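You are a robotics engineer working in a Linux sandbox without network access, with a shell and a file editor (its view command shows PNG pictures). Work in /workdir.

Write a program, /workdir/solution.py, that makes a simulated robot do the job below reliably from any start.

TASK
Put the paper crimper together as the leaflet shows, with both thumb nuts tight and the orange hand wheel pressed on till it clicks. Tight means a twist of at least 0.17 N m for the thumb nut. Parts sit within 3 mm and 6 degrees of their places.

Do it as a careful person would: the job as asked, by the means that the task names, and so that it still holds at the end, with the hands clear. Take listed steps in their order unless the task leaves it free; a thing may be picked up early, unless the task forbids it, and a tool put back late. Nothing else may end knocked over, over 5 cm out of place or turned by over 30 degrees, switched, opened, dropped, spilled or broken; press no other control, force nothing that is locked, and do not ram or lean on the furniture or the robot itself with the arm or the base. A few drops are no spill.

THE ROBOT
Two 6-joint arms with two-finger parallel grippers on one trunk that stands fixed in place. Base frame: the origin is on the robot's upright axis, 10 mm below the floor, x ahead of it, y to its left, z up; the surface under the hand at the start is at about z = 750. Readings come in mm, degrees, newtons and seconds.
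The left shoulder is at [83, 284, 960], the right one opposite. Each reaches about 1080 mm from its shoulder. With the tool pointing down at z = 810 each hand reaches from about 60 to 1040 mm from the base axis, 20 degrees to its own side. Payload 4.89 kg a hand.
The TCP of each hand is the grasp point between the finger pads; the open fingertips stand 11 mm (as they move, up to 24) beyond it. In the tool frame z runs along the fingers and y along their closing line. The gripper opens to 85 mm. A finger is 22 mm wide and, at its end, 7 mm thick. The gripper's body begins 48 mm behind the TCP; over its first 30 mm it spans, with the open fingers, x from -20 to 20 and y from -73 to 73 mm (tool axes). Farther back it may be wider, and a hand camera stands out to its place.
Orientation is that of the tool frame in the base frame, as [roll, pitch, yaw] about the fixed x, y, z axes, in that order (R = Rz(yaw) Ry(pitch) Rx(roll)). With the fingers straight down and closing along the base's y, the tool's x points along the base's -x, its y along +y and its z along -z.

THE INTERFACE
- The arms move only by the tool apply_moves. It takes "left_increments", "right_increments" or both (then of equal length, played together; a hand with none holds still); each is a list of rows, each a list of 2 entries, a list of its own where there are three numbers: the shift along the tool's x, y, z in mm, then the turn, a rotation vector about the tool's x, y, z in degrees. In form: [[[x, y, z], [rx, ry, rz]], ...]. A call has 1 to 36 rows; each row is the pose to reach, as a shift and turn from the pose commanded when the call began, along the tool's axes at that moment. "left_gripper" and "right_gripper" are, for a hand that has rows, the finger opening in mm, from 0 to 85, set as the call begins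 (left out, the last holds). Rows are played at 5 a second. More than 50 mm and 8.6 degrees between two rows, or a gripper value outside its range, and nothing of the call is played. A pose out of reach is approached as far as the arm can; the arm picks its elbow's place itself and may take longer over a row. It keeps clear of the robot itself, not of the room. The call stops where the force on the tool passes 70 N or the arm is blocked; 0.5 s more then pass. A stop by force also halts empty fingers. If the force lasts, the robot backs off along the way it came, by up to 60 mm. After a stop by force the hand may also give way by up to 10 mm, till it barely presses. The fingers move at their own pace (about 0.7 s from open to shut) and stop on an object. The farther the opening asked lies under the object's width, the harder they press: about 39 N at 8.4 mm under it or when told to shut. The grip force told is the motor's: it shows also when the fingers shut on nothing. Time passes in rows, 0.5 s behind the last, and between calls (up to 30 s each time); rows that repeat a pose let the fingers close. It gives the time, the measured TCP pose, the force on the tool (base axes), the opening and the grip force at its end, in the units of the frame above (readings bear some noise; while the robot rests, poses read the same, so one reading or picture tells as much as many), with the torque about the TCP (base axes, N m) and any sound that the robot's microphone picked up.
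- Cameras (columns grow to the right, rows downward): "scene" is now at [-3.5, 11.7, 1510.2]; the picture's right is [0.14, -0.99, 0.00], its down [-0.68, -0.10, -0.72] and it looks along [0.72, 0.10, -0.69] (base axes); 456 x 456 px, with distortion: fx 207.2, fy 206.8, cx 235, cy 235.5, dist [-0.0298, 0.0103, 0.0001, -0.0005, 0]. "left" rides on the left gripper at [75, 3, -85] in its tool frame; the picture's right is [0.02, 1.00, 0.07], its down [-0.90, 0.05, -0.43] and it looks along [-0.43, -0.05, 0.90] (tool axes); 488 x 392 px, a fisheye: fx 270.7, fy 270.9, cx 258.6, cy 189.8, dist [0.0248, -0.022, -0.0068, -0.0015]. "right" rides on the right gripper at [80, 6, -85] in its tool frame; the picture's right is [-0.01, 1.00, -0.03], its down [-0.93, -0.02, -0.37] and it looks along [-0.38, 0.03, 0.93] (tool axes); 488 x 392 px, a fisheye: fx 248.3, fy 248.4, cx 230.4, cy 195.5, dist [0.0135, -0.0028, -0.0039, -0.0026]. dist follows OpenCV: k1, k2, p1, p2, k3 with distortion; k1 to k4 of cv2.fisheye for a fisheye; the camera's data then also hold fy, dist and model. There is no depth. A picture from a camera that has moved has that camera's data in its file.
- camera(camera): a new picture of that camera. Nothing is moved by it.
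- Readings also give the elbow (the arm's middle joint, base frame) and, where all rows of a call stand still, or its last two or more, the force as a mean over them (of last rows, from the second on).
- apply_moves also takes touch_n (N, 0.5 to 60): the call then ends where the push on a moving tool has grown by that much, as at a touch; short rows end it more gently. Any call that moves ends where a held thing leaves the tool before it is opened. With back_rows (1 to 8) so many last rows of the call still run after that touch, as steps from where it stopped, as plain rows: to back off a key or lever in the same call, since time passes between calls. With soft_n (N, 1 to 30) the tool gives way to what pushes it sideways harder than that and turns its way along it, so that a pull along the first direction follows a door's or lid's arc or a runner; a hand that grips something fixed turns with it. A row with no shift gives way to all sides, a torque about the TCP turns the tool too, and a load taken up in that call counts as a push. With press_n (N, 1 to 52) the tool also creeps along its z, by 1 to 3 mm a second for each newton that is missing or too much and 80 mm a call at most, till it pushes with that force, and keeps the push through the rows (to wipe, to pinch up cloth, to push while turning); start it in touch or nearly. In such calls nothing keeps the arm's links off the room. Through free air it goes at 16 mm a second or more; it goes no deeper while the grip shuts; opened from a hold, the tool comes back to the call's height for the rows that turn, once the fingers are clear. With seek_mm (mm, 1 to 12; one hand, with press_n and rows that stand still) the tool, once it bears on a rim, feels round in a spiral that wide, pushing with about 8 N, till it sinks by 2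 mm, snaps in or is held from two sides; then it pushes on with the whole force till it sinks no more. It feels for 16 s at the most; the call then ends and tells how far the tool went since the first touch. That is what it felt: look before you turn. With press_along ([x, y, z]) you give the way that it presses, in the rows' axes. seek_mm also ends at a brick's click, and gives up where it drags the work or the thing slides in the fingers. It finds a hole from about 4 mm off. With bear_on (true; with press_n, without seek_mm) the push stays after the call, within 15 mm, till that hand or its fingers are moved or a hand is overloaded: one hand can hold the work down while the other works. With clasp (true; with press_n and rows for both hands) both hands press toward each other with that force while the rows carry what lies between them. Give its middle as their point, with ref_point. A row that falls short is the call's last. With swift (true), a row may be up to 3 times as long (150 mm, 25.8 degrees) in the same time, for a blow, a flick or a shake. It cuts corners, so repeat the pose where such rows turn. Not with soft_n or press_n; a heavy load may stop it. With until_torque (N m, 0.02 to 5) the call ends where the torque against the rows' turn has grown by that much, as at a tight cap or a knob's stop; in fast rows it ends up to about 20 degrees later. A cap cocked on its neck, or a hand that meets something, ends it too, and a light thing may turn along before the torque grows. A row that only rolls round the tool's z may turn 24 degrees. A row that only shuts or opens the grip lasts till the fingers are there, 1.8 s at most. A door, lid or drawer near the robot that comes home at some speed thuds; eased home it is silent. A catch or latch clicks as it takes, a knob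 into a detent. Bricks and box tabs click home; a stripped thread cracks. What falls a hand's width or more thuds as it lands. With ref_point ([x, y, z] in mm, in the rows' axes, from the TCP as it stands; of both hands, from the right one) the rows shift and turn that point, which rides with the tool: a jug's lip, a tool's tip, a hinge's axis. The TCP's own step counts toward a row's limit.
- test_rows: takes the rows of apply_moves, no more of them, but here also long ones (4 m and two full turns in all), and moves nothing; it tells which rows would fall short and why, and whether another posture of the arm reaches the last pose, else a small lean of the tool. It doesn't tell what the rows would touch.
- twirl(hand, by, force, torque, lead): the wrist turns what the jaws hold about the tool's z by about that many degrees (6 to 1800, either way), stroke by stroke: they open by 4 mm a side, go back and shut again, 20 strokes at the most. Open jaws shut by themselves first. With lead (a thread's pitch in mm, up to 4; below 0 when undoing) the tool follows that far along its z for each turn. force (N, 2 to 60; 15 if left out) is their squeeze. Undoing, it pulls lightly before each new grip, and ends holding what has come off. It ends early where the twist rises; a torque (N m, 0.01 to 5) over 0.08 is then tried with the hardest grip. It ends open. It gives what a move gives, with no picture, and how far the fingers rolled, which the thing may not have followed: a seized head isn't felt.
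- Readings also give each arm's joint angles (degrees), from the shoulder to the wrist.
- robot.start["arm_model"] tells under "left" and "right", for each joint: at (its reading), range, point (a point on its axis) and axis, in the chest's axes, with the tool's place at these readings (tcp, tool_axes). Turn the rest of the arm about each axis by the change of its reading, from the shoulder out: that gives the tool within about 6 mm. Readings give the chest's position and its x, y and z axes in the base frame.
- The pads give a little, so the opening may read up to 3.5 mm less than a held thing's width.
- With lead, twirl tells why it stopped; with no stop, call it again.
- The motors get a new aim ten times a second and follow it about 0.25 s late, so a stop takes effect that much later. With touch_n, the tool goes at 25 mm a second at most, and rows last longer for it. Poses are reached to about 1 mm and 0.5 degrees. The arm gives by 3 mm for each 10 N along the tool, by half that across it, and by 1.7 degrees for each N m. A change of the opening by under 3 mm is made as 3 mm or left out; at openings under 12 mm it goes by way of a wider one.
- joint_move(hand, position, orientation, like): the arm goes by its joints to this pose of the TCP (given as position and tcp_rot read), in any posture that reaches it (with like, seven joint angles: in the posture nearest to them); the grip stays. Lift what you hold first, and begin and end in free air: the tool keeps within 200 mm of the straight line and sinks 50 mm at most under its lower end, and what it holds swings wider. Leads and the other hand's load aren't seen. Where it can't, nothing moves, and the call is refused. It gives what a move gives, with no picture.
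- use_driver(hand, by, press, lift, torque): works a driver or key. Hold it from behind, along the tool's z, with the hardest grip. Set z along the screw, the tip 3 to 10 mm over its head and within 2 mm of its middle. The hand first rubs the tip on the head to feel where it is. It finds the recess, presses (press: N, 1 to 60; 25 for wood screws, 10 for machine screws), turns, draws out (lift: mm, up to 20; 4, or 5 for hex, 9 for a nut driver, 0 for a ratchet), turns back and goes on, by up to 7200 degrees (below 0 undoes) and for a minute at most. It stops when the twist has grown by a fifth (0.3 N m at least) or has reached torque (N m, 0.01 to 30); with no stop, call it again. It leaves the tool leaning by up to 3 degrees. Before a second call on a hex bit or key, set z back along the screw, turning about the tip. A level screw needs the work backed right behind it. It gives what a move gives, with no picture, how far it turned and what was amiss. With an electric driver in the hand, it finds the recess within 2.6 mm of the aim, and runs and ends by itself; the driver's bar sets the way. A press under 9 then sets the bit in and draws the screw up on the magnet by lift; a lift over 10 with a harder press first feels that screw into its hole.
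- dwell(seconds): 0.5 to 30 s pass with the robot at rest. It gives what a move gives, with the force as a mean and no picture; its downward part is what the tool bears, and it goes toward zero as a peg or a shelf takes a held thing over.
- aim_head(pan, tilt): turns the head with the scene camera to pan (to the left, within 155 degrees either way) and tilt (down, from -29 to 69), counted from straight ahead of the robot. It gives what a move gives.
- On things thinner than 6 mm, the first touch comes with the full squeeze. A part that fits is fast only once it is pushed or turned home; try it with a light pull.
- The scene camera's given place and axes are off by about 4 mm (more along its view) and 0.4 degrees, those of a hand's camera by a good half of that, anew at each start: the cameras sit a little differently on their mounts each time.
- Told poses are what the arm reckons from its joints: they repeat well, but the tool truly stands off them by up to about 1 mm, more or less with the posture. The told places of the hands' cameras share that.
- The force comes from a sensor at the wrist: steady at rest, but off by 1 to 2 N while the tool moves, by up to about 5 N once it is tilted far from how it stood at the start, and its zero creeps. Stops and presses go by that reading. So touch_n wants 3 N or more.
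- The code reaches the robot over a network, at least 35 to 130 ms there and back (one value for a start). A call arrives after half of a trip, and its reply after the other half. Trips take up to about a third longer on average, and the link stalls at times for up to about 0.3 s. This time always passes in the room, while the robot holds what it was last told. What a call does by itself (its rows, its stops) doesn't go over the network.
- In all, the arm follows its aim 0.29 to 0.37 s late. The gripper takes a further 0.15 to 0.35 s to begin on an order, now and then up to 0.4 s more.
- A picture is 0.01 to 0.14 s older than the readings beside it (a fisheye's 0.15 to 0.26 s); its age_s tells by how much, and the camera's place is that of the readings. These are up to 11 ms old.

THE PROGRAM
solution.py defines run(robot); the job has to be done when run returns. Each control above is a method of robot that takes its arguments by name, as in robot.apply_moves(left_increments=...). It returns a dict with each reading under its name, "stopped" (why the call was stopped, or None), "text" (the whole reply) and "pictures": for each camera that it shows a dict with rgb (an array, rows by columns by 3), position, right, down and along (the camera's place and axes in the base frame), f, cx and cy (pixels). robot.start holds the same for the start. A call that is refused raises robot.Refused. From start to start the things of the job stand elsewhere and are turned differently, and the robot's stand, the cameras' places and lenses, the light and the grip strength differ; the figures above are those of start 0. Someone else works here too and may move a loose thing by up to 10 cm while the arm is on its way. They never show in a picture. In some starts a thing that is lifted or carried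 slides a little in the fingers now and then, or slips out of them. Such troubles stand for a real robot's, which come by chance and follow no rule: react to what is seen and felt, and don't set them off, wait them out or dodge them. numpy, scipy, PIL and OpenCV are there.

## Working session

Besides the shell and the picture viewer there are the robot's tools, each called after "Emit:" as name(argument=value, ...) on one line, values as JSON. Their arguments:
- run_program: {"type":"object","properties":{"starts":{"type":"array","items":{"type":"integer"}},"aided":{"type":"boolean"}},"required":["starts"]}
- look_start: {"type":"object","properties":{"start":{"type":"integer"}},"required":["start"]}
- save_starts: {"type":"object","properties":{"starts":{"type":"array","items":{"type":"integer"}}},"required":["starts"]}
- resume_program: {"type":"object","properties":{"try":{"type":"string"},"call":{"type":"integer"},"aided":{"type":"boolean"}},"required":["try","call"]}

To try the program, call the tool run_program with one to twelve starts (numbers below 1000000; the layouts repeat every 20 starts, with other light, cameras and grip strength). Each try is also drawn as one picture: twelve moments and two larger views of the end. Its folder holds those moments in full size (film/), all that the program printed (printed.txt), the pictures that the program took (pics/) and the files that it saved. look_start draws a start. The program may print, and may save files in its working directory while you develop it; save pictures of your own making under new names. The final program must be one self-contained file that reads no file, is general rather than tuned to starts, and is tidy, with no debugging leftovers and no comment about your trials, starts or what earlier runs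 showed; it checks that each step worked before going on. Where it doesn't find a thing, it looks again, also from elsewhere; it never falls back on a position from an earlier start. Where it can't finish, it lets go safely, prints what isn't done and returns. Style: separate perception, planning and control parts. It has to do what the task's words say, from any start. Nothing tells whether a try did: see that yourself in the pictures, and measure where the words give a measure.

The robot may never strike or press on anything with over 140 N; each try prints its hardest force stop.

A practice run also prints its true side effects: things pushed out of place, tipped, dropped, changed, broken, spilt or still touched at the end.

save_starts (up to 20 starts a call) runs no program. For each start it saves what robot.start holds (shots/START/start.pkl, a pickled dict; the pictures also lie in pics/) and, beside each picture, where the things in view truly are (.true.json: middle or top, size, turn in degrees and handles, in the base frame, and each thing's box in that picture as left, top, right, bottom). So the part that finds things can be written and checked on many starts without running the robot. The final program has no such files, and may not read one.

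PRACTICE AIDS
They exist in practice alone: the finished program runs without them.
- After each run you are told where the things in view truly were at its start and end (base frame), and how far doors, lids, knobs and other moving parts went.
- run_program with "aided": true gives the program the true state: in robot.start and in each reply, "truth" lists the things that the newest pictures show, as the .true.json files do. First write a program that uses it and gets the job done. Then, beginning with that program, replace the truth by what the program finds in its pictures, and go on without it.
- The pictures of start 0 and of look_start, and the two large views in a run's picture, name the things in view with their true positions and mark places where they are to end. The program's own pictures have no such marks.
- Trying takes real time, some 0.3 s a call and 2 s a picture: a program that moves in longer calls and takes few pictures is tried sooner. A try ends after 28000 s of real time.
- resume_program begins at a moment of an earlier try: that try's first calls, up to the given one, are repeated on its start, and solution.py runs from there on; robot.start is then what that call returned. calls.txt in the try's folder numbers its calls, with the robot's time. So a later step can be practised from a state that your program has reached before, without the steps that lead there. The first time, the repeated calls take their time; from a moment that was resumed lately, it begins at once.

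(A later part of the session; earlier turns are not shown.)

```bash
cd /workdir && cat src/00_head.py src/10_kit.py
```

```text
"""Assembles the paper crimper with a two-armed robot.

Parts of this file: geometry, the kit's shapes, perception, planning, control, and the job.
Lengths are in mm, angles in degrees, forces in N. A pose is a 4 x 4 matrix.
"""
import collections
import contextlib
import functools
import itertools
import math

import cv2
import numpy as np
from scipy import ndimage
from scipy.optimize import linprog
from scipy.spatial.transform import Rotation


# ======================================================================================
# Geometry
# ======================================================================================

X, Y, Z = np.eye(3)


def unit(v):
    v = np.asarray(v, float)
    return v / (np.linalg.norm(v, axis=-1, keepdims=True) + 1e-12)


def turn(vector):
    """The rotation matrix of a rotation vector."""
    return cv2.Rodrigues(np.radians(np.asarray(vector, float)))[0]


def turn_vector(matrix):
    return Rotation.from_matrix(matrix).as_rotvec(degrees=True)


def pose(place=(0, 0, 0), axes=np.eye(3)):
    result = np.eye(4)
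    result[:3, :3], result[:3, 3] = axes, place
    return result


def spin(vector):
    return pose(axes=turn(vector))


def inverse(p):
    return pose(-p[:3, :3].T @ p[:3, 3], p[:3, :3].T)


def carry(p, points):
    return np.asarray(points, float) @ p[:3, :3].T + p[:3, 3]


def moved(p, shift=(0, 0, 0), vector=(0, 0, 0)):
    """The pose shifted, and turned about its own origin, along the outer frame's axes."""
    return pose(p[:3, 3] + shift, turn(vector) @ p[:3, :3])


def gap(a, b):
    """The distance and the angle between two poses."""
    return (float(np.linalg.norm(a[:3, 3] - b[:3, 3])),
            float(np.linalg.norm(turn_vector(a[:3, :3].T @ b[:3, :3]))))


def angle_between(a, b):
    return math.degrees(math.acos(float(np.clip(unit(a) @ unit(b), -1, 1))))


def heading(v):
    return math.degrees(math.atan2(v[1], v[0]))


def wrap(angle):
    return (angle + 180) % 360 - 180


def spaced(lo, hi, step):
    """The middles of equal pieces of a span."""
    count = max(1, math.ceil((hi - lo) / step - 0.013))
    return lo + (np.arange(count) + 0.5) * (hi - lo) / count


def fenced(lo, hi, step):
    """The ends of equal pieces of a span."""
    return np.linspace(lo, hi, math.ceil((hi - lo) / step) + 1)


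def lattice(*values):
    return np.stack(np.meshgrid(*values, indexing="ij"), -1).astype(float)


class Box:
    """A block along the axes, its edges rounded by a small radius (one for all, or one for each direction)."""

    def __init__(self, xs, ys, zs, rounding=0.0):
        self.lo, self.hi = np.sort(np.array([xs, ys, zs], float)).T
        self.rounding = np.ones(3) * rounding

    def scaled(self, k):
        return Box(*zip(self.lo * k, self.hi * k), self.rounding * k)

    def distance(self, points):
        """How far points lie outside (below zero: inside)."""
        return np.maximum(self.lo - points, points - self.hi).max(-1)

    def span(self, eye, rays):
        """Where rays enter and leave, in ray lengths."""
        rays = np.where(np.abs(rays) < 1e-9, 1e-9, rays)
        a, b = (self.lo - eye) / rays, (self.hi - eye) / rays
        return np.minimum(a, b).max(-1), np.maximum(a, b).min(-1)

    def skin(self, step):
        points = lattice(*(fenced(lo, hi, step) for lo, hi in zip(self.lo, self.hi))).reshape(-1, 3)
        return points[self.distance(points) > -1e-6]

    def edges(self, step):
        """For each edge: points, their direction, and their offset from the rounding's axis."""
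        for axis in range(3):
            i, j = (axis + 1) % 3, (axis + 2) % 3
            along = spaced(self.lo[axis], self.hi[axis], step)
            for a, b in itertools.product((-1, 1), repeat=2):
                out = a * np.eye(3)[i] + b * np.eye(3)[j]
                rows = np.tile([np.where(out > 0, self.hi, self.lo), np.eye(3)[axis], out * self.rounding[axis]],
                               (len(along), 1, 1))
                rows[:, 0, axis] = along
                yield rows


class Rod:
    """A cylinder along one of the axes."""

    def __init__(self, axis, through, radius, ends):
        self.axis, self.radius = axis, radius
        self.through = np.array(through, float)
        self.ends = np.sort(np.array(ends, float))
        self.lo = self.through - radius * (1 - axis) + axis * self.ends[0]
        self.hi = self.through + radius * (1 - axis) + axis * self.ends[1]

    def scaled(self, k):
        return Rod(self.axis, self.through * k, self.radius * k, self.ends * k)

    def distance(self, points):
        along = points @ self.axis
        across = np.linalg.norm((points - self.through) * (1 - self.axis), axis=-1)
        return np.maximum(across - self.radius, np.maximum(self.ends[0] - along, along - self.ends[1]))

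    def span(self, eye, rays):
        start, way = (eye - self.through) * (1 - self.axis), rays * (1 - self.axis)
        a, b = (way * way).sum(-1) + 1e-12, way @ start
        root = np.sqrt(np.maximum(b * b - a * (start @ start - self.radius ** 2), 0))
        along = rays @ self.axis
        along = np.where(np.abs(along) < 1e-9, 1e-9, along)
        first, last = ((end - eye @ self.axis) / along for end in self.ends)
        return (np.maximum((-b - root) / a, np.minimum(first, last)),
                np.minimum((-b + root) / a, np.maximum(first, last)))

    def ring(self, step):
        angles = spaced(0, 2 * np.pi, min(step / self.radius, 0.4))[:, None]
        return np.cos(angles) * np.roll(self.axis, 1) + np.sin(angles) * np.roll(self.axis, 2)

    def skin(self, step):
        middles = self.through + fenced(*self.ends, step)[:, None] * self.axis
        return np.vstack([middles, *(middles + self.radius * way for way in self.ring(step))])

    def edges(self, step):
        ring = self.ring(step)
        for end in self.ends:
            points = self.through + self.axis * end + self.radius * ring
            yield np.stack([points, np.cross(self.axis, ring), 0 * ring], 1)

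    def lines(self, directions, step):
        """Lines along the mantle, in these directions from the axis."""
        along = spaced(*self.ends, step)[:, None] * self.axis
        for direction in directions:
            yield np.stack([self.through + self.radius * direction + along, 0 * along + self.axis, 0 * along], 1)

    def outline(self, eye, step):
        to_eye = (eye - self.through) * (1 - self.axis)
        cos = min(self.radius / (np.linalg.norm(to_eye) + 1e-9), 1.0)
        side = np.cross(self.axis, unit(to_eye)) * math.sqrt(1 - cos * cos)
        return self.lines([unit(to_eye) * cos + side, unit(to_eye) * cos - side], step)


class Shape:
    """Boxes and rods joined, less some bores, with points along the edges that result."""

    def __init__(self, solids, bores=(), step=1.5):
        self.solids, self.bores, self.step = list(solids), list(bores), step
        self.lo = np.min([s.lo for s in self.solids], 0)
        self.hi = np.max([s.hi for s in self.solids], 0)
        self.reach = float(np.linalg.norm(np.maximum(-self.lo, self.hi)))

    def scaled(self, k):
        return Shape([s.scaled(k) for s in self.solids], [b.scaled(k) for b in self.bores], self.step * k)

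    def distance(self, points):
        return np.min([s.distance(points) for s in self.solids], 0)

    def contains(self, points):
        inside = self.distance(points) < 0
        for bore in self.bores:
            inside &= bore.distance(points) > 0
        return inside

    def creases(self):
        """Those edges of the solids and bores at which the whole shape has a corner."""
        pieces = [e for s in self.solids + self.bores for e in s.edges(self.step)]
        for bore in self.bores:
            pieces += bore.lines([np.roll(bore.axis, 1), -np.roll(bore.axis, 1)], self.step)
        rows = np.vstack(pieces)
        u = unit(np.cross(rows[:, 1], [0.31, 0.53, 0.79]))
        v = np.cross(rows[:, 1], u)
        filled = np.mean([self.contains(rows[:, 0] + 0.1 * (math.cos(a) * u + math.sin(a) * v))
                          for a in spaced(0, 2 * np.pi, np.pi / 8)], 0)
        return rows[np.abs(np.abs(filled - 0.5) - 0.25) < 0.14]

    def skin(self):
        """Points spread over the faces and edges."""
        return np.vstack([solid.skin(2 * self.step) for solid in self.solids])

    def edges(self, eye):
        """Points on the edges and outlines as this eye sees them, their directions, and which are in sight."""
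        outlines = [line for s in self.solids if isinstance(s, Rod) for line in s.outline(eye, self.step)]
        corners, ways, bulges = np.vstack([self.creases] + outlines).transpose(1, 0, 2)
        diagonal = unit(bulges)
        grazing = unit(np.cross(ways, corners - eye))
        match = (grazing * diagonal).sum(1, keepdims=True)
        shown = np.where(np.abs(match) > math.sqrt(0.5), grazing * np.sign(match), diagonal)
        points = corners - bulges + shown * np.abs(bulges).max(1, keepdims=True)
        return points, ways, ~self.hides(eye, corners)

    def hides(self, eye, points, beyond=1.0):
        """Whether the lines of sight, followed to so many times the points' distance, pass through the shape."""
        enter, leave = Box(*zip(self.lo, self.hi)).span(eye, points - eye)
        hidden = np.minimum(leave, beyond) > np.maximum(enter, 0)
        rays = points[hidden] - eye
        if len(rays):
            holes = [b.span(eye, rays) for b in self.bores]
            through = np.zeros(len(rays))
            for solid in self.solids:
                a, b = solid.span(eye, rays)
                a, b = np.maximum(a, 0), np.minimum(b, beyond)
                through += np.maximum(b - a, 0) - sum(np.maximum(np.minimum(b, d) - np.maximum(a, c), 0) for c, d in holes)
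            hidden[hidden.copy()] = through * np.linalg.norm(rays, axis=-1) > 0.2
        return hidden


# ======================================================================================
# The kit and the gripper
#
# The kit's sizes are nominal ones; its common scale is measured at the start. The frame's
# x runs along the rollers toward the hand wheel, its y away from the feed plate, and its
# origin lies on the board under the rollers' middle. A part's origin is its middle, and
# its axes are the frame's once it is in place (the wheel's z points away from its hub).
# ======================================================================================

SIDES = (-1, 1)
PLATE, NUT, WHEEL = "feed plate", "thumb nut", "hand wheel"
POST_X, POST_Y, POST_TOP, STUD_TOP = 60.0, 18.0, 80.0, 99.5
BEARING_X = POST_X + 0.4  # outward within their play, to leave room for the rollers' collars
PEDESTAL_Y, PEDESTAL_TOP, PIN_TOP = -47.0, 46.0, 52.0
LOWER_AXIS, UPPER_AXIS = 40.0, 64.0
SHORT_END, LONG_END = 70.5, 86.0
NUT_FLATS = 23.3  # its least width
BOARD_HALF, BOARD_THICKNESS = np.array([330.0, 160.0]), 12.0


def frame_shape():
    solids = [Box((-74.5, 74.5), (-67.5, 39.5), (2.1, 10.6)),
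              Box((-22.2, 22.2), (-56.1, -38.0), (10.6, PEDESTAL_TOP), (3.5, 3.5, 2.5))]
    for side in SIDES:
        xs = (side * 54.3, side * 65.7)
        solids += [Box(xs, (s * 11.1, s * 24.9), (7, POST_TOP), 1.5) for s in SIDES]
        solids += [Box(xs, (-POST_Y, POST_Y), (7, 25.5)),
                   Rod(Z, (side * POST_X, -side * POST_Y, 0), 3, (POST_TOP, STUD_TOP - 1)),
                   Rod(Z, (side * 14, PEDESTAL_Y, 0), 1.6, (PEDESTAL_TOP, PIN_TOP - 0.5))]
    return Shape(solids, step=2.5)


def board_shape():
    """The board, with the rests for the rollers, the bridge and the feed plate that are part of it."""
    solids = [Box((-BOARD_HALF[0], BOARD_HALF[0]), (-BOARD_HALF[1], BOARD_HALF[1]), (-BOARD_THICKNESS, 0))]
    for side in SIDES:
        for x, y, half in ((235 + 40 * side, 110, 21), (190 + 25 * side, 15, 13)):
            solids.append(Box((x - 4, x + 4), (y - half, y + half), (0, 7)))
        for y in (45, 115):
            xs = (-234 + 42 * side, -226 + 42 * side)
            solids += [Box(xs, (y - 8, y + 8), (0, 9.8))] + [Box(xs, (y + 8 * s, y + 11.5 * s), (0, 17)) for s in SIDES]
    return Shape(solids, step=8)


def bearing_shape(height, grooves):
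    zs = (-height / 2, height / 2)
    cheeks = [Box((side * 6.5, side * 9.5), (-15, 15), zs) for side in SIDES]
    return Shape([Box((-6.5, 6.5), (-10.7, 10.7), zs)] + cheeks,
                 [Rod(X, (0, 0, side * height / 2), 4.2, (-9.5, 9.5)) for side in grooves], step=1.4)


def roller_shape(end):
    return Shape([Rod(X, (0, 0, 0), 11.6, (-33.3, 33.3)), Rod(X, (0, 0, 0), 5.8, (-50, 50)),
                  Rod(X, (0, 0, 0), 3.95, (-SHORT_END, end))], step=2)


def bridge_shape():
    return Shape([Box((-72, 72), (-26, 26), (-4, 4), (0, 0, 4))],
                 [Rod(Z, (side * POST_X, -side * POST_Y, 0), 3.5, (-4, 4)) for side in SIDES], step=2.5)


def plate_shape():
    lips = [Box((side * 33.3, side * 36), (-17, 17), (0.5, 5.5)) for side in SIDES]
    return Shape([Box((-36, 36), (-17, 17), (-5.5, 0.5))] + lips,
                 [Rod(Z, (side * 14, 0, 0), 2.7, (-5.5, 0.5)) for side in SIDES], step=1.8)


def nut_shape():
    return Shape([Rod(Z, (0, 0, 0), 12.35, (-3, 7)), Rod(Z, (0, 0, 0), 7, (-7, -3))],
                 [Rod(Z, (0, 0, 0), 2.8, (-7, 7))], step=1.4)


def wheel_shape():
    return Shape([Rod(Z, (0, 0, 0), 21, (-4, 10)), Rod(Z, (0, 0, 0), 9, (-10, -4))],
                 [Rod(Z, (0, 0, 0), 4, (-10, 4))], step=1.8)


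# A colour is its warmth, greenness and lightness less those of the board; these are their spans.
GOLDEN = ((0.8, 4), (-0.2, 1), (-3, 3))
WHITE = ((0.25, 0.9), (-0.2, 0.1), (-0.15, 3))
BLACK = ((0.15, 0.8), (-0.2, 0.1), (-3, 0.2))
STEEL = ((0.2, 0.9), (-0.2, 0.15), (-3, 3))
PURPLE = ((0, 0.7), (-1, -0.17), (-3, 3))


class Kind:
    """A kind of part.

    seats: its poses in the frame; lead: how far from a seat it first meets the frame, coming along `way`;
    twins: the turns that leave it as it is; ups: its axes that may point up at rest, the right one first;
    pinches: its axes along which fingers can close, the one that suits the seat first.
    """

    def __init__(self, name, shape, colour, seats, lead, twins, ups, pinches, way=-Z):
        self.name, self.shape, self.colour, self.seats, self.lead = name, shape, np.array(colour), seats, lead
        self.twins, self.pinches, self.way = twins, pinches, way
        self.faces = [turn(180 * X) if up[2] < 0 else turn(90 * np.cross(up, Z)) for up in ups]
        self.size = shape.hi - shape.lo
        self.long, self.roller = self.size[0] > 60, name.endswith("roller")

    def alike(self, a, b):
        """Whether the part looks the same with these two sets of axes."""
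        return any(np.trace(a.T @ b @ twin[:3, :3]) > 2.9997 for twin in self.twins)


def kit(k):
    """The kinds of parts at this scale, in the leaflet's order."""
    def seat(x, y, z, vector=0 * Z):
        return pose(k * np.array([x, y, z]), turn(vector))

    def turns(axis, step):
        return [spin(angle * axis) for angle in range(0, 360, step)]

    def bearing(name, colour, foot, height, grooves):
        twins = [a @ b for a in turns(Z, 180) for b in turns(X, 360 // len(grooves))]
        return Kind(name + " bearing", bearing_shape(height, grooves).scaled(k), colour,
                    [seat(side * BEARING_X, 0, foot + height / 2) for side in SIDES], k * (POST_TOP - foot),
                    twins, (Z, X, Y, -Z), (X, Y))

    def roller(name, end, axis):
        twins = [a @ b for a in turns(Z, 180 if end == SHORT_END else 360) for b in turns(X, 15)]
        return Kind(name + " roller", roller_shape(end).scaled(k), STEEL, [seat(0, 0, axis)], 6 * k, twins, [Z], [Y])

    return [Kind(PLATE, plate_shape().scaled(k), STEEL, [seat(0, PEDESTAL_Y, PEDESTAL_TOP + 5.5)],
                 k * (PIN_TOP - PEDESTAL_TOP), turns(Z, 180), (Z, Y, -Z), (Y, X)),
            bearing("brass", GOLDEN, LOWER_AXIS - 14, 14, [1]),
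            roller("long", LONG_END, LOWER_AXIS),
            bearing("white", WHITE, LOWER_AXIS, 24, SIDES),
            roller("short", SHORT_END, UPPER_AXIS),
            bearing("black", BLACK, UPPER_AXIS, 16, [-1]),
            Kind("bridge", bridge_shape().scaled(k), PURPLE, [seat(0, 0, POST_TOP + 4.3)],
                 k * (STUD_TOP - POST_TOP), turns(Z, 180), (Z, -Z), [Y]),
            Kind(NUT, nut_shape().scaled(k), GOLDEN, [seat(s * POST_X, -s * POST_Y, POST_TOP + 15.5) for s in SIDES],
                 k * (STUD_TOP - POST_TOP - 8.3), turns(Z, 15), (Z, X, -Z), [Y]),
            Kind(WHEEL, wheel_shape().scaled(k), GOLDEN, [seat(LONG_END - 1, 0, LOWER_AXIS, 90 * Y)],
                 11 * k, turns(Z, 15), (Z, X, -Z), [Y], -X)]


def tip_reach(opening):
    """How far the fingertips stand beyond the TCP: they swing forward as they close."""
    return math.sqrt(57.1 ** 2 - (opening / 2 - 4.9) ** 2) - 32.9


def gripper_shape(opening):
    half, tip = opening / 2, tip_reach(opening)
    solids = [Box((-20, 20), (-73, 73), (-102, -60)), Box((-20, 20), (-22, 22), (-60, -48)),
              Rod(Z, (0, 0, 0), 40, (-200, -102)), Box((-56, -20), (-20, 20), (-120, -83))]
    for s in SIDES:
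        solids += [Box((-11, 11), (s * half, s * (half + 7)), (tip - 42, tip)),
                   Box((-9, 9), (s * (half + 7), s * (half + 13.5)), (tip - 42, tip - 6)),
                   Box((-14, 14), (s * half, s * (half + 32)), (tip - 58, tip - 42)),
                   Box((-19.5, 19.5), (s * half * 0.6, s * min(half + 48, 75)), (-61, tip - 58))]
    return Shape(solids)


@functools.lru_cache(maxsize=None)
def hand_shape(opening):
    """The gripper with its camera and the wrist."""
    return Shape(gripper_shape(opening).solids + [Box((58, 106), (-24, 24), (-120, -79)),
                                                  Rod(Z, (0, 0, 0), 70, (-330, -200))], step=5)
```

```bash
cd /workdir && cat src/30_bench.py src/40_planning.py
```

```text
# ======================================================================================
# Perception: what lies where
# ======================================================================================

CELL = 2.5
LEVEL = [5, 5, 0.01, 0.01, 0.01, 5]
FREE = [4, 4, 3, 6, 6, 8]
LEAST_SUPPORT = 0.5


def largest_patch(mask, points):
    """The rectangle round the mask's largest patch: its pose (x along it, toward the right) and its sides."""
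    count, labels, stats, _ = cv2.connectedComponentsWithStats(np.uint8(ndimage.binary_opening(mask, iterations=2)))
    if count < 2:
        return None, (0, 0)
    patch = points[labels == 1 + stats[1:, cv2.CC_STAT_AREA].argmax()]
    middle, sides, angle = cv2.minAreaRect(np.float32(patch[:, :2]))
    yaw = (angle + 90 * (sides[1] > sides[0])) % 180 - 180
    return pose([*middle, patch[0, 2]], turn(yaw * Z)), sorted(sides, reverse=True)


def rough_layout(view, height):
    """The blue board's and the purple frame's rough poses from the head's picture, if it shows them."""
    points = lattice(np.arange(150, 1100, 4), np.arange(-800, 800, 4), [height])[:, :, 0]
    tints = view.tints(points)
    board, sides = largest_patch((tints[..., 0] < -0.15) & view.shows(points), points)
    if not (520 < sides[0] < 760 and 240 < sides[1] < 420):
        return None
    on_board = (np.abs(carry(inverse(board), points)[..., :2]) < np.array(sides) / 2).all(-1)
    frame, _ = largest_patch(on_board & (tints[..., 1] < np.median(tints[on_board, 1]) + PURPLE[1][1]), points)
    return None if frame is None else (board, frame)


def find_frame(views, near, scales, lifts):
    """The frame's fit and scale, sought round a place: first by its colour, then by its edges."""
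    points = near + lattice(np.arange(-200, 200, CELL), np.arange(-200, 200, CELL), [10])[:, :, 0]
    purple = seen = 0
    for view in views:
        shown, greenness = view.shows(points), view.tints(points)[..., 1]
        if shown.any():
            purple, seen = purple + shown * (greenness < np.median(greenness[shown]) + PURPLE[1][1]), seen + shown
    base, _ = largest_patch(ndimage.binary_closing(purple > 0.6 * seen, iterations=2), points)
    if base is None:
        return None, None
    shifts = lattice(fenced(-10, 10, 2), fenced(-10, 10, 2), np.array(lifts) - 10).reshape(-1, 3)
    turned = [base @ spin((flip + angle) * Z) for flip in (0, 180) for angle in fenced(-6, 6, 2)]
    spread = [5, 5, np.ptp(lifts) + 0.01, 0.01, 0.01, 5]
    fits = [(match(frame_shape().scaled(k), views,
                   [(p[:3, :3], carry(p, 14 * k * Y) + shifts) for p in turned], spread, 1), k)
            for k in scales]
    return max(fits, key=lambda entry: entry[0].support)


class Part:
    """A loose part; if it is caught on its way into a seat, with that seat."""

    def __init__(self, kind, place, seat=None):
        self.kind, self.pose, self.seat = kind, place, seat

    @property
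    def place(self):
        return self.pose[:3, 3]

    @property
    def body(self):
        return self.kind.shape, self.pose


class Clutter:
    """A map from above of what stands out in colour from both the board and the table."""

    def __init__(self, bench, views):
        local = lattice(np.arange(-480, 480, CELL), np.arange(-230, 260, CELL), [0])[:, :, 0]
        self.points = carry(bench.board, local)
        self.points[..., 2] = bench.floor(self.points) + 7
        self.outside = outside = bench.past_edge(self.points)
        total, weights = np.zeros(outside.shape), 0.3
        for view in views:
            steepness = unit(view.eye - self.points)[..., 2]
            shown = steepness > 0.5
            shown[shown.copy()] = view.shows(self.points[shown])
            tints = view.tints(self.points) * np.float32([1, 1.5, 0.3])
            grounds = [tints[shown & ground] for ground in (outside < -10, (outside > 10) & (outside < 40))]
            gaps = [np.linalg.norm(tints - np.median(ground, 0), axis=-1) for ground in grounds if len(ground) > 50]
            if gaps:
                total = total + shown * steepness ** 2 * np.clip((np.min(gaps, 0) - 0.12) / 0.2, 0, 1)
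                weights = weights + shown * steepness ** 2
        # Long streaks are the leaflet and the edges of the board and the table.
        self.level = cv2.morphologyEx(np.float32(total / weights), cv2.MORPH_TOPHAT, np.ones((101, 1)))

    def erase(self, shape, place):
        local, eye = carry(inverse(place), self.points), carry(inverse(place), place[:3, 3] + 1e4 * Z)
        self.level[ndimage.binary_dilation(shape.hides(eye, local, 1.01), iterations=2)] = 0

    def seeds(self, kind):
        """Places and yaws at which a patch has about this kind's size, the likeliest first."""
        count = math.ceil(kind.shape.reach / CELL) + 6
        cells = lattice(*[np.arange(-count, count + 1) * CELL] * 2, [0])[:, :, 0]
        yaws, responses = np.arange(0, 180, 6 if kind.long else 180), []
        for yaw in yaws:
            outside = (kind.shape.distance(cells @ turn(yaw * Z)) if kind.long
                       else np.linalg.norm(cells, axis=-1) - kind.size[:2].mean() / 2)
            core, rim = outside < 0, (outside > 7) & (outside < 14)
            responses.append(cv2.filter2D(self.level, -1, np.float32(core / core.sum() - 0.7 * rim / rim.sum())))
        best, ways = np.max(responses, 0), np.argmax(responses, 0)
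        peaks = (best > 0.35) & (best == ndimage.maximum_filter(best, 9))
        return [(self.points[peaks][i], yaws[ways[peaks][i]]) for i in np.argsort((self.outside > 15)[peaks] - best[peaks])]


class Bench:
    """What is known of the board, the frame with the parts fitted so far, and the loose parts."""

    def __init__(self, board, frame, scale):
        self.board, self.frame, self.scale = board, frame, scale
        self.kinds = kit(scale)
        self.board_shape, self.frame_shape = board_shape().scaled(scale), frame_shape().scaled(scale)
        self.loose, self.fitted = [], []

    def assembly(self):
        return [(self.frame_shape, self.frame)] + [(kind.shape, self.frame @ seat) for kind, seat in self.fitted]

    def bodies(self, but=None):
        return self.assembly() + [part.body for part in self.loose if part is not but]

    def missing(self, kind):
        known = [part.kind for part in self.loose] + [fitted for fitted, _ in self.fitted]
        return len(kind.seats) - known.count(kind)

    def past_edge(self, points):
        """How far points lie outside the board, seen from above."""
        return (np.abs(carry(inverse(self.board), points)[..., :2]) - BOARD_HALF * self.scale).max(-1)

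    def floor(self, points):
        return self.board[2, 3] - (self.past_edge(points) > 0) * BOARD_THICKNESS * self.scale

    def resting(self, shape, axes, places):
        """The places, each at the height where the shape touches the board or the table."""
        skin = shape.skin[::1 + len(shape.skin) // 200] @ axes.T
        return np.c_[places[:, :2], (self.floor(places[:, None] + skin) - skin[:, 2]).max(1)]

    def best_views(self, views, place, part=None):
        """The nearest views that show a place, with all else that is known as blocking their sight."""
        views = [view.past(self.bodies(part)) for view in views if unit(view.eye - place)[2] > 0.45]
        probes = place + lattice((-8, 8), (-8, 8), [6]).reshape(-1, 3)
        views = [view for view in views if view.shows(probes).mean() > 0.4]
        return sorted(views, key=lambda view: np.linalg.norm(view.eye - place))[:4]

    def has_colour(self, colour, views, place):
        probes = place + lattice(*[fenced(-6, 6, 3)] * 2, (-2, 2)).reshape(-1, 3)
        board = carry(self.board, lattice(fenced(-300, 300, 30), fenced(-140, 140, 20), [0]).reshape(-1, 3))
        tints = [view.tints(probes).mean(0) - np.median(view.tints(board[shown]), 0)
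                 for view in views if (shown := view.shows(board)).any()]
        return bool(tints) and ((colour[:, 0] < np.mean(tints, 0)) & (np.mean(tints, 0) < colour[:, 1])).all()

    def _frame_fit(self, views, start, radii):
        views = [view.past((kind.shape, start @ seat) for kind, seat in self.fitted) for view in views]
        return Fit(self.frame_shape, views, refine(self.frame_shape, views, start, LEVEL, radii))

    def track_frame(self, views):
        """Takes the frame's pose anew. Tells whether the views show it."""
        fit = self._frame_fit(views, self.frame, (5, 3, 2, 2, 1.5))
        if fit.support < 0.6:
            found, _ = find_frame(views, self.frame[:3, 3], [self.scale], [0])
            if found is not None:
                fit = max(fit, self._frame_fit(views, found.pose, (5, 3, 2, 2, 1.5)), key=lambda f: f.support)
        log('frame', self, fit)
        if fit.support > LEAST_SUPPORT:
            self.frame = fit.pose
        return fit.support > LEAST_SUPPORT

    def frame_stands(self, view):
        """Whether the view shows the frame where it was last measured."""
        known, best = (self._frame_fit([view], self.frame, radii).support for radii in ((), (5, 3, 2, 1.5)))
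        log('stands', known, best)
        return known > max(0.75 * best, 0.42)

    def is_seated(self, kind, seat, views):
        """Whether the views show such a part in this seat, with both its ends all the way in."""
        others = [(self.frame_shape, self.frame)] + [(k.shape, self.frame @ s) for k, s in self.fitted if s is not seat]
        views = [view.past(others) for view in views]
        fit = Fit(kind.shape, views, refine(kind.shape, views, self.frame @ seat, [3] * 6))
        distance, angle = gap(fit.pose, self.frame @ seat)
        ends = np.array([kind.shape.lo * X, kind.shape.hi * X])
        short = (carry(seat, ends) - carry(inverse(self.frame) @ fit.pose, ends)) @ kind.way
        log('seated', kind, fit, self.frame, seat, short.max(), len(self.fitted))
        return fit.support > 0.55 and distance < 3 and angle < 5 and short.max() < 2.6

    def seek_at_seat(self, kind, seat, views):
        """Looks for a part that is caught on its way into this seat. It is then the first loose one."""
        if not self.missing(kind) or any(part.seat is seat for part in self.loose):
            return
        places = carry(self.frame, seat[:3, 3] - fenced(0, kind.lead + 4, 1.5)[:, None] * kind.way)
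        fit = match(kind.shape, [view.past(self.assembly()) for view in views], [((self.frame @ seat)[:3, :3], places)], FREE)
        log('at seat', fit.support, carry(inverse(self.frame @ seat), fit.pose[:3, 3]))
        if fit.support > 0.62:
            self.loose.insert(0, Part(kind, fit.pose, seat))

    def lies_there(self, part, view):
        """Whether the view shows the loose part where it was last measured."""
        views = [view.past(self.bodies(part))]
        fit = Fit(part.kind.shape, views, refine(part.kind.shape, views, part.pose, [0.3] * 6))
        log('lies', fit.support, *gap(fit.pose, part.pose))
        return fit.support > 0.45

    def update(self, views):
        """Checks the loose parts that the views show, and seeks those that are missing."""
        for part in list(self.loose):
            own = self.best_views(views, part.place, part)
            if len(own) > 1:
                fit = Fit(part.kind.shape, own, refine(part.kind.shape, own, part.pose, FREE))
                nearest = Fit(part.kind.shape, own[:1], fit.pose)
                log('check', part, fit, nearest)
                place = self._bedded(part.kind, own, fit.pose)
                if min(fit.support, nearest.support + 0.07) > LEAST_SUPPORT and gap(place, part.pose)[0] < 3:
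                    part.pose = place
                else:
                    self.loose.remove(part)
        wanted = sorted(filter(self.missing, self.kinds), key=lambda kind: -kind.size[0] * kind.size[1])
        if wanted:
            clutter = Clutter(self, [view.past(self.assembly()) for view in views])
            for part in self.loose:
                clutter.erase(*part.body)
            for thorough in (False, True):
                for kind in wanted:
                    self._seek(kind, views, clutter, thorough)

    def _bedded(self, kind, views, place):
        """The pose let down onto the board, its rests or the table, where it is all but that."""
        skin = carry(place, kind.shape.skin)
        heights = skin[:, 2] - self.floor(skin)
        local = carry(inverse(self.board), skin)
        for rest in self.board_shape.solids[1:]:
            over = (rest.distance(local * (1, 1, 0) + Z) < -0.3) & (local[:, 2] > rest.hi[2] - 3)
            heights[over] = local[over, 2] - rest.hi[2]
        level = turn(heading(place[:3, 0]) * Z)[:, :2]
        rises = np.c_[np.ones(len(skin)), np.radians(np.cross(skin - place[:3, 3], Z)) @ level]
        lowest = linprog(X, -rises, heights, bounds=[(None, None), (0, 0) if kind.roller else (-6, 6), (-6, 6)]).x
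        rested = moved(place, lowest[0] * Z, level @ lowest[1:])
        change = np.abs(carry(rested, kind.shape.skin) - skin).max()
        log('bed', kind, place, rested, change)
        if change > 2 + 0.045 * kind.shape.reach or np.abs(rested[2, :3]).max() < 0.985:
            return place
        return refine(kind.shape, views, rested, LEVEL, (2, 2, 1.5))

    def _seek(self, kind, views, clutter, thorough):
        for seed, yaw in clutter.seeds(kind)[:5 if kind.long else 14] if self.missing(kind) else ():
            own = self.best_views(views, seed)
            if not self.missing(kind) or len(own) < 2 or not self.has_colour(kind.colour, own, seed):
                continue
            fit = match(kind.shape, own, self._trials(kind, seed, yaw, thorough), FREE)
            fit = self._right_way_round(kind, own, fit)
            log('seek', kind, seed, thorough, fit)
            if fit.support > (LEAST_SUPPORT if thorough or kind.roller else 0.68):
                self.loose.append(Part(kind, self._bedded(kind, own, fit.pose)))
                clutter.erase(kind.shape, fit.pose)

    def _trials(self, kind, seed, yaw, thorough):
        """The ways in which the part may lie near the seed; thorough ones are also on other faces and on things."""
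        yaws = [yaw + end + d for end in (0, 180) for d in fenced(-10, 10, 2)] if kind.long else range(0, 360, 15)
        level = []
        for face, angle in itertools.product(kind.faces if thorough else kind.faces[:1], yaws):
            axes = self.board[:3, :3] @ turn(angle * Z) @ face
            if not any(kind.alike(axes, other) for other in level):
                level.append(axes)
        leans = [0 * Z]
        if not kind.long and abs(self.past_edge(seed) - 4) < 12:
            outward = unit([self.past_edge(seed + axis) - self.past_edge(seed) for axis in (X, Y, Z)])
            leans += [angle * np.cross(Z, outward) for angle in (14, 28, 42)]
        along, across = (27, 7.5) if kind.roller else (9, 7.5) if kind.long else (6, 6)
        shifts = lattice(fenced(-along, along, 1.5), fenced(-across, across, 1.5), [0]).reshape(-1, 3)
        places = carry(pose(seed, self.board[:3, :3] @ turn(yaw * Z)), shifts)
        lifts = fenced(0, 15 if thorough else 7.5 * kind.long, 2.5)
        for lean, axes in itertools.product(leans, level):
            low = self.resting(kind.shape, turn(lean) @ axes, places)
            yield turn(lean) @ axes, np.vstack([low + lift * Z for lift in lifts])

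    def _right_way_round(self, kind, views, fit):
        """Parts look much the same upside down or end for end, so both ways are tried."""
        if kind.roller:
            longer = max((fit.pose @ spin(end * Z) for end in (0, 180)), key=lambda p: self._shaft_goes_on(views, p))
            agrees = (self._shaft_goes_on(views, longer) > 0.68) == (kind.name == "long roller")
            return Fit(kind.shape, views if agrees else [], longer)
        other = fit.pose @ spin(180 * Y)
        if kind.alike(fit.pose[:3, :3], other[:3, :3]):
            return fit
        return max(fit, Fit(kind.shape, views, refine(kind.shape, views, other, FREE)), key=lambda f: f.evidence)

    def _shaft_goes_on(self, views, place):
        """How much the stretch that only the long roller has looks like shaft, not like what is beside it (0 to 1)."""
        stretch = carry(place, self.scale * fenced(SHORT_END + 4, LONG_END - 3, 1)[:, None] * X)
        shaft = stretch - 18 * self.scale * place[:3, 0]
        votes = []
        for view in views:
            aside = 9 * unit(np.cross(place[:3, 0], view.eye - stretch[0]))
            others = np.median(view.tints(shaft), 0), view.tints(stretch + aside), view.tints(stretch - aside)
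            to_shaft, *to_sides = (np.linalg.norm((view.tints(stretch) - o) * (1, 1, 0.25), axis=1) for o in others)
            votes += list((1 - to_shaft / (np.min(to_sides, 0) + to_shaft + 1e-6))[view.shows(stretch)])
        return float(np.median(votes)) if votes else 0.0


# ======================================================================================
# Planning: how to take a part, and where to lay it down
# ======================================================================================

DOWN = np.diag([-1.0, 1.0, -1.0])
HOVER = 55.0
RELEASE = 5.5
MOST_LEAN = 62.0
WRIST = 142.0  # behind the TCP


class Setback(Exception):
    """A step did not work out."""

    weight = 1


class NotFound(Setback):
    """A whole search was in vain."""

    weight = 5


class OutOfReach(Setback):
    """A hand did not get all the way."""


def pointing(yaw, tilt=0.0):
    """Tool axes: fingers down, tilted toward the camera's side, and the whole turned about the upright."""
    return turn(yaw * Z) @ turn(tilt * Y) @ DOWN


def lean_and_yaw(axes):
    """Tool axes as a turn about the upright followed by a lean (a level rotation vector)."""
    lean = unit(np.cross(-Z, axes[:, 2])) * angle_between(-Z, axes[:, 2])
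    return lean, heading((turn(-lean) @ axes @ DOWN)[:, 0])


def lean_of(tool):
    return angle_between(tool[:3, 2], -Z)


def backed(tool, distance):
    return tool @ pose(-distance * Z)


class Grip:
    """A way to hold a part: the tool's pose in the part's axes, and the width between the fingers."""

    def __init__(self, kind, pinch, flip, tilt, depth, aside):
        self.width = float(kind.size @ pinch)
        axes = pointing(heading(pinch) - 90 + flip, tilt)
        self.tool = pose(axes @ (aside, 0, depth - tip_reach(self.width)), axes)
        bite = depth + kind.shape.solids[0].hi[2]
        self.cost = abs(aside) * (0.25 if kind.long else 0.6) - 0.7 * depth + 3 * max(5 - bite, 0)


def grips(kind, pinches, flips, tilts, asides):
    deepest = 3 if kind.name in (NUT, WHEEL) else 7
    shallowest = 5 if kind.roller else 3 - kind.shape.solids[0].hi[2]
    depths = [depth for depth in (7, 5, 3, 1.5, 0, -1.5) if shallowest <= depth <= deepest]
    return [Grip(kind, *choice) for choice in itertools.product(pinches, flips, tilts, depths, asides)]


class Pick:
    """A grip on a part where it lies; for a part to be laid down again, also the tool's pose there."""

    def __init__(self, part, twin, grip, cost):
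        self.part, self.pose, self.grip, self.cost = part, part.pose @ twin, grip, cost
        self.tool = self.pose @ grip.tool
        self.opening, self.goal = None, None


class Room:
    """How much room a hand has among the things on the bench."""

    def __init__(self, bench, but=None):
        self.bench = bench
        self.points = np.vstack([carry(place, shape.skin) for shape, place in bench.bodies(but)]
                                + [carry(bench.board, rest.skin(3)) for rest in bench.board_shape.solids[1:]])

    def around(self, tool, opening):
        shape = hand_shape(round(opening))
        skin = carry(inverse(self.bench.board) @ tool, shape.skin)
        height = skin[:, 2] + BOARD_THICKNESS * self.bench.scale
        # The leaflet stands behind the board and leans back.
        before_leaflet = BOARD_HALF[1] * self.bench.scale + 10 + 0.62 * np.maximum(height, 60) - skin[:, 1]
        room = min(height.min(), before_leaflet.min(), self.bench.board_shape.solids[0].distance(skin).min())
        return room if room < 0 else min(room, shape.distance(carry(inverse(tool), self.points)).min())

    def on_the_way(self, tool, opening):
        room = math.inf
        for distance in (0, 20, HOVER):
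            room = room if room < 0 else min(room, self.around(backed(tool, distance), opening))
        return room

    def free_spots(self, side):
        """Places on the board near its middle or toward that side, the most open ones first."""
        xs, ys = -side * fenced(0, 250, 15) if side else fenced(-60, 60, 15), fenced(-125, 40, 15)
        spots = carry(self.bench.board, self.bench.scale * lattice(xs, ys, [0]).reshape(-1, 3))
        reach = np.linalg.norm(spots[:, None, :2] - self.points[None, ::3, :2], axis=-1)
        return spots[np.argsort(-(reach - 0.5 * (self.points[::3, 2] - spots[0, 2])).min(1))]


class Planner:
    def __init__(self, bench):
        self.bench = bench
        self.tried, self.reachable = [], {}

    def arm_gets_there(self, hand, tool):
        """Asks the robot, once for poses that are much alike."""
        key = (hand.arm, *np.rint(tool[:3, 3] / 30), *np.rint(tool[:3, :3] * 8).ravel())
        if key not in self.reachable:
            hover = backed(tool, HOVER)
            self.reachable[key] = hand.can_reach(moved(hover, 110 * Z), hover, moved(tool, -10 * X))
        return self.reachable[key]

    def within_reach(self, hand, tool):
        outward = unit((tool[:3, 3] - hand.shoulder) * (1, 1, 0))
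        return (lean_of(tool) < MOST_LEAN and tool[:3, 2] @ outward > -0.6 and abs(hand.wrist_turn(tool)) < 160
                and backed(tool, WRIST + 100)[0, 3] > 150)

    def for_seat(self, hand, part, seat):
        """The best pick with which the hand can also bring the part into its seat, if there is one."""
        kind, room = part.kind, Room(self.bench, part)
        flips, tilts = ([0], [-25]) if kind.name == WHEEL else ([0, 180], [0])
        asides = (0, -8, 8, -16, 16, -24, 24) if kind.long else (0,)
        picks = []
        for grip in grips(kind, kind.pinches, flips, tilts, asides):
            tool = self.bench.frame @ seat @ grip.tool
            spare = room.on_the_way(tool, grip.width + RELEASE)
            if spare > 0.3 and abs(hand.wrist_turn(tool)) < 160:
                cost = grip.cost + 1.2 * max(3.5 - spare, 0) + abs(hand.wrist_turn(tool)) / 50 + grip.width / 3
                picks += [Pick(part, twin, grip, cost) for twin in kind.twins]
        return self._best(hand, room, picks, lambda pick: True)

    def for_laying(self, hand, part, side):
        """The best pick with which to lay the part on a free spot, nearer to its right way up, if there is one."""
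        kind, room = part.kind, Room(self.bench, part)
        asides = (0, -12, 12, -24, 24) if kind.long else (0, -4, 4, -8, 8)
        upright = max((part.pose @ twin)[2, 2] for twin in kind.twins)
        for face in kind.faces:
            if face[2, 2] < min(upright + 0.3, 0.9):
                continue
            choice = [grip for grip in grips(kind, kind.pinches, (0, 180), range(0, 360, 15), asides)
                      if lean_of(pose(axes=face) @ grip.tool) < MOST_LEAN]
            picks = [Pick(part, twin, grip, grip.cost + lean_of(pose(axes=face) @ grip.tool) / 10)
                     for grip in choice for twin in kind.twins]
            goal = functools.lru_cache(None)(lambda grip: self.laying(hand, room, kind, face, grip.tool, grip.width, side))
            pick = self._best(hand, room, picks, lambda pick: goal(pick.grip) is not None)
            if pick is not None:
                pick.goal = goal(pick.grip)
                return pick
        return None

    def laying(self, hand, room, kind, face, hold, width, side):
        """A tool pose that sets a part, held so, on this face on a free spot, if there is one."""
        for spot in room.free_spots(side)[:12:3]:
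            lying = pose(self.bench.resting(kind.shape, face, spot[None])[0], self.bench.board[:3, :3] @ face)
            places = [moved(lying, vector=yaw * Z) for yaw in range(0, 360, 30)]
            for place in sorted(places, key=lambda p: abs(hand.wrist_turn(p @ hold))):
                if (self.within_reach(hand, place @ hold) and room.on_the_way(place @ hold, width + RELEASE) > 1.0
                        and kind.shape.distance(carry(inverse(place), room.points)).min() > 6
                        and self.bench.past_edge(carry(place, kind.shape.skin)).max() < 0
                        and self.arm_gets_there(hand, place @ hold)):
                    return place @ hold
        return None

    def _best(self, hand, room, picks, acceptable):
        picks = [pick for pick in picks if pick.tool[2, 2] < -0.4 and self.within_reach(hand, pick.tool)]
        for pick in picks:
            pick.cost += lean_of(pick.tool) / 8 + abs(hand.wrist_turn(pick.tool)) / 100
            pick.cost += 2 * (np.trace(hand.pose[:3, :3].T @ pick.tool[:3, :3]) < 2.97)
            pick.cost += 4 * sum(max(gap(pick.tool, tool)) < 6 for tool in self.tried)
        best, least = None, math.inf
        for pick in sorted(picks, key=lambda pick: pick.cost):
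            if pick.cost >= least:
                break
            for slack in (14, 9, 5):
                opening = min(pick.grip.width + slack, 85)
                spare = min(room.around(pick.tool, pick.grip.width), room.on_the_way(pick.tool, opening))
                cost = pick.cost + 1.2 * max(3 - spare, 0) + (14 - slack) / 5
                if spare > 0.7 and cost < least and self.arm_gets_there(hand, pick.tool) and acceptable(pick):
                    best, least, pick.opening = pick, cost, opening
        return best
```

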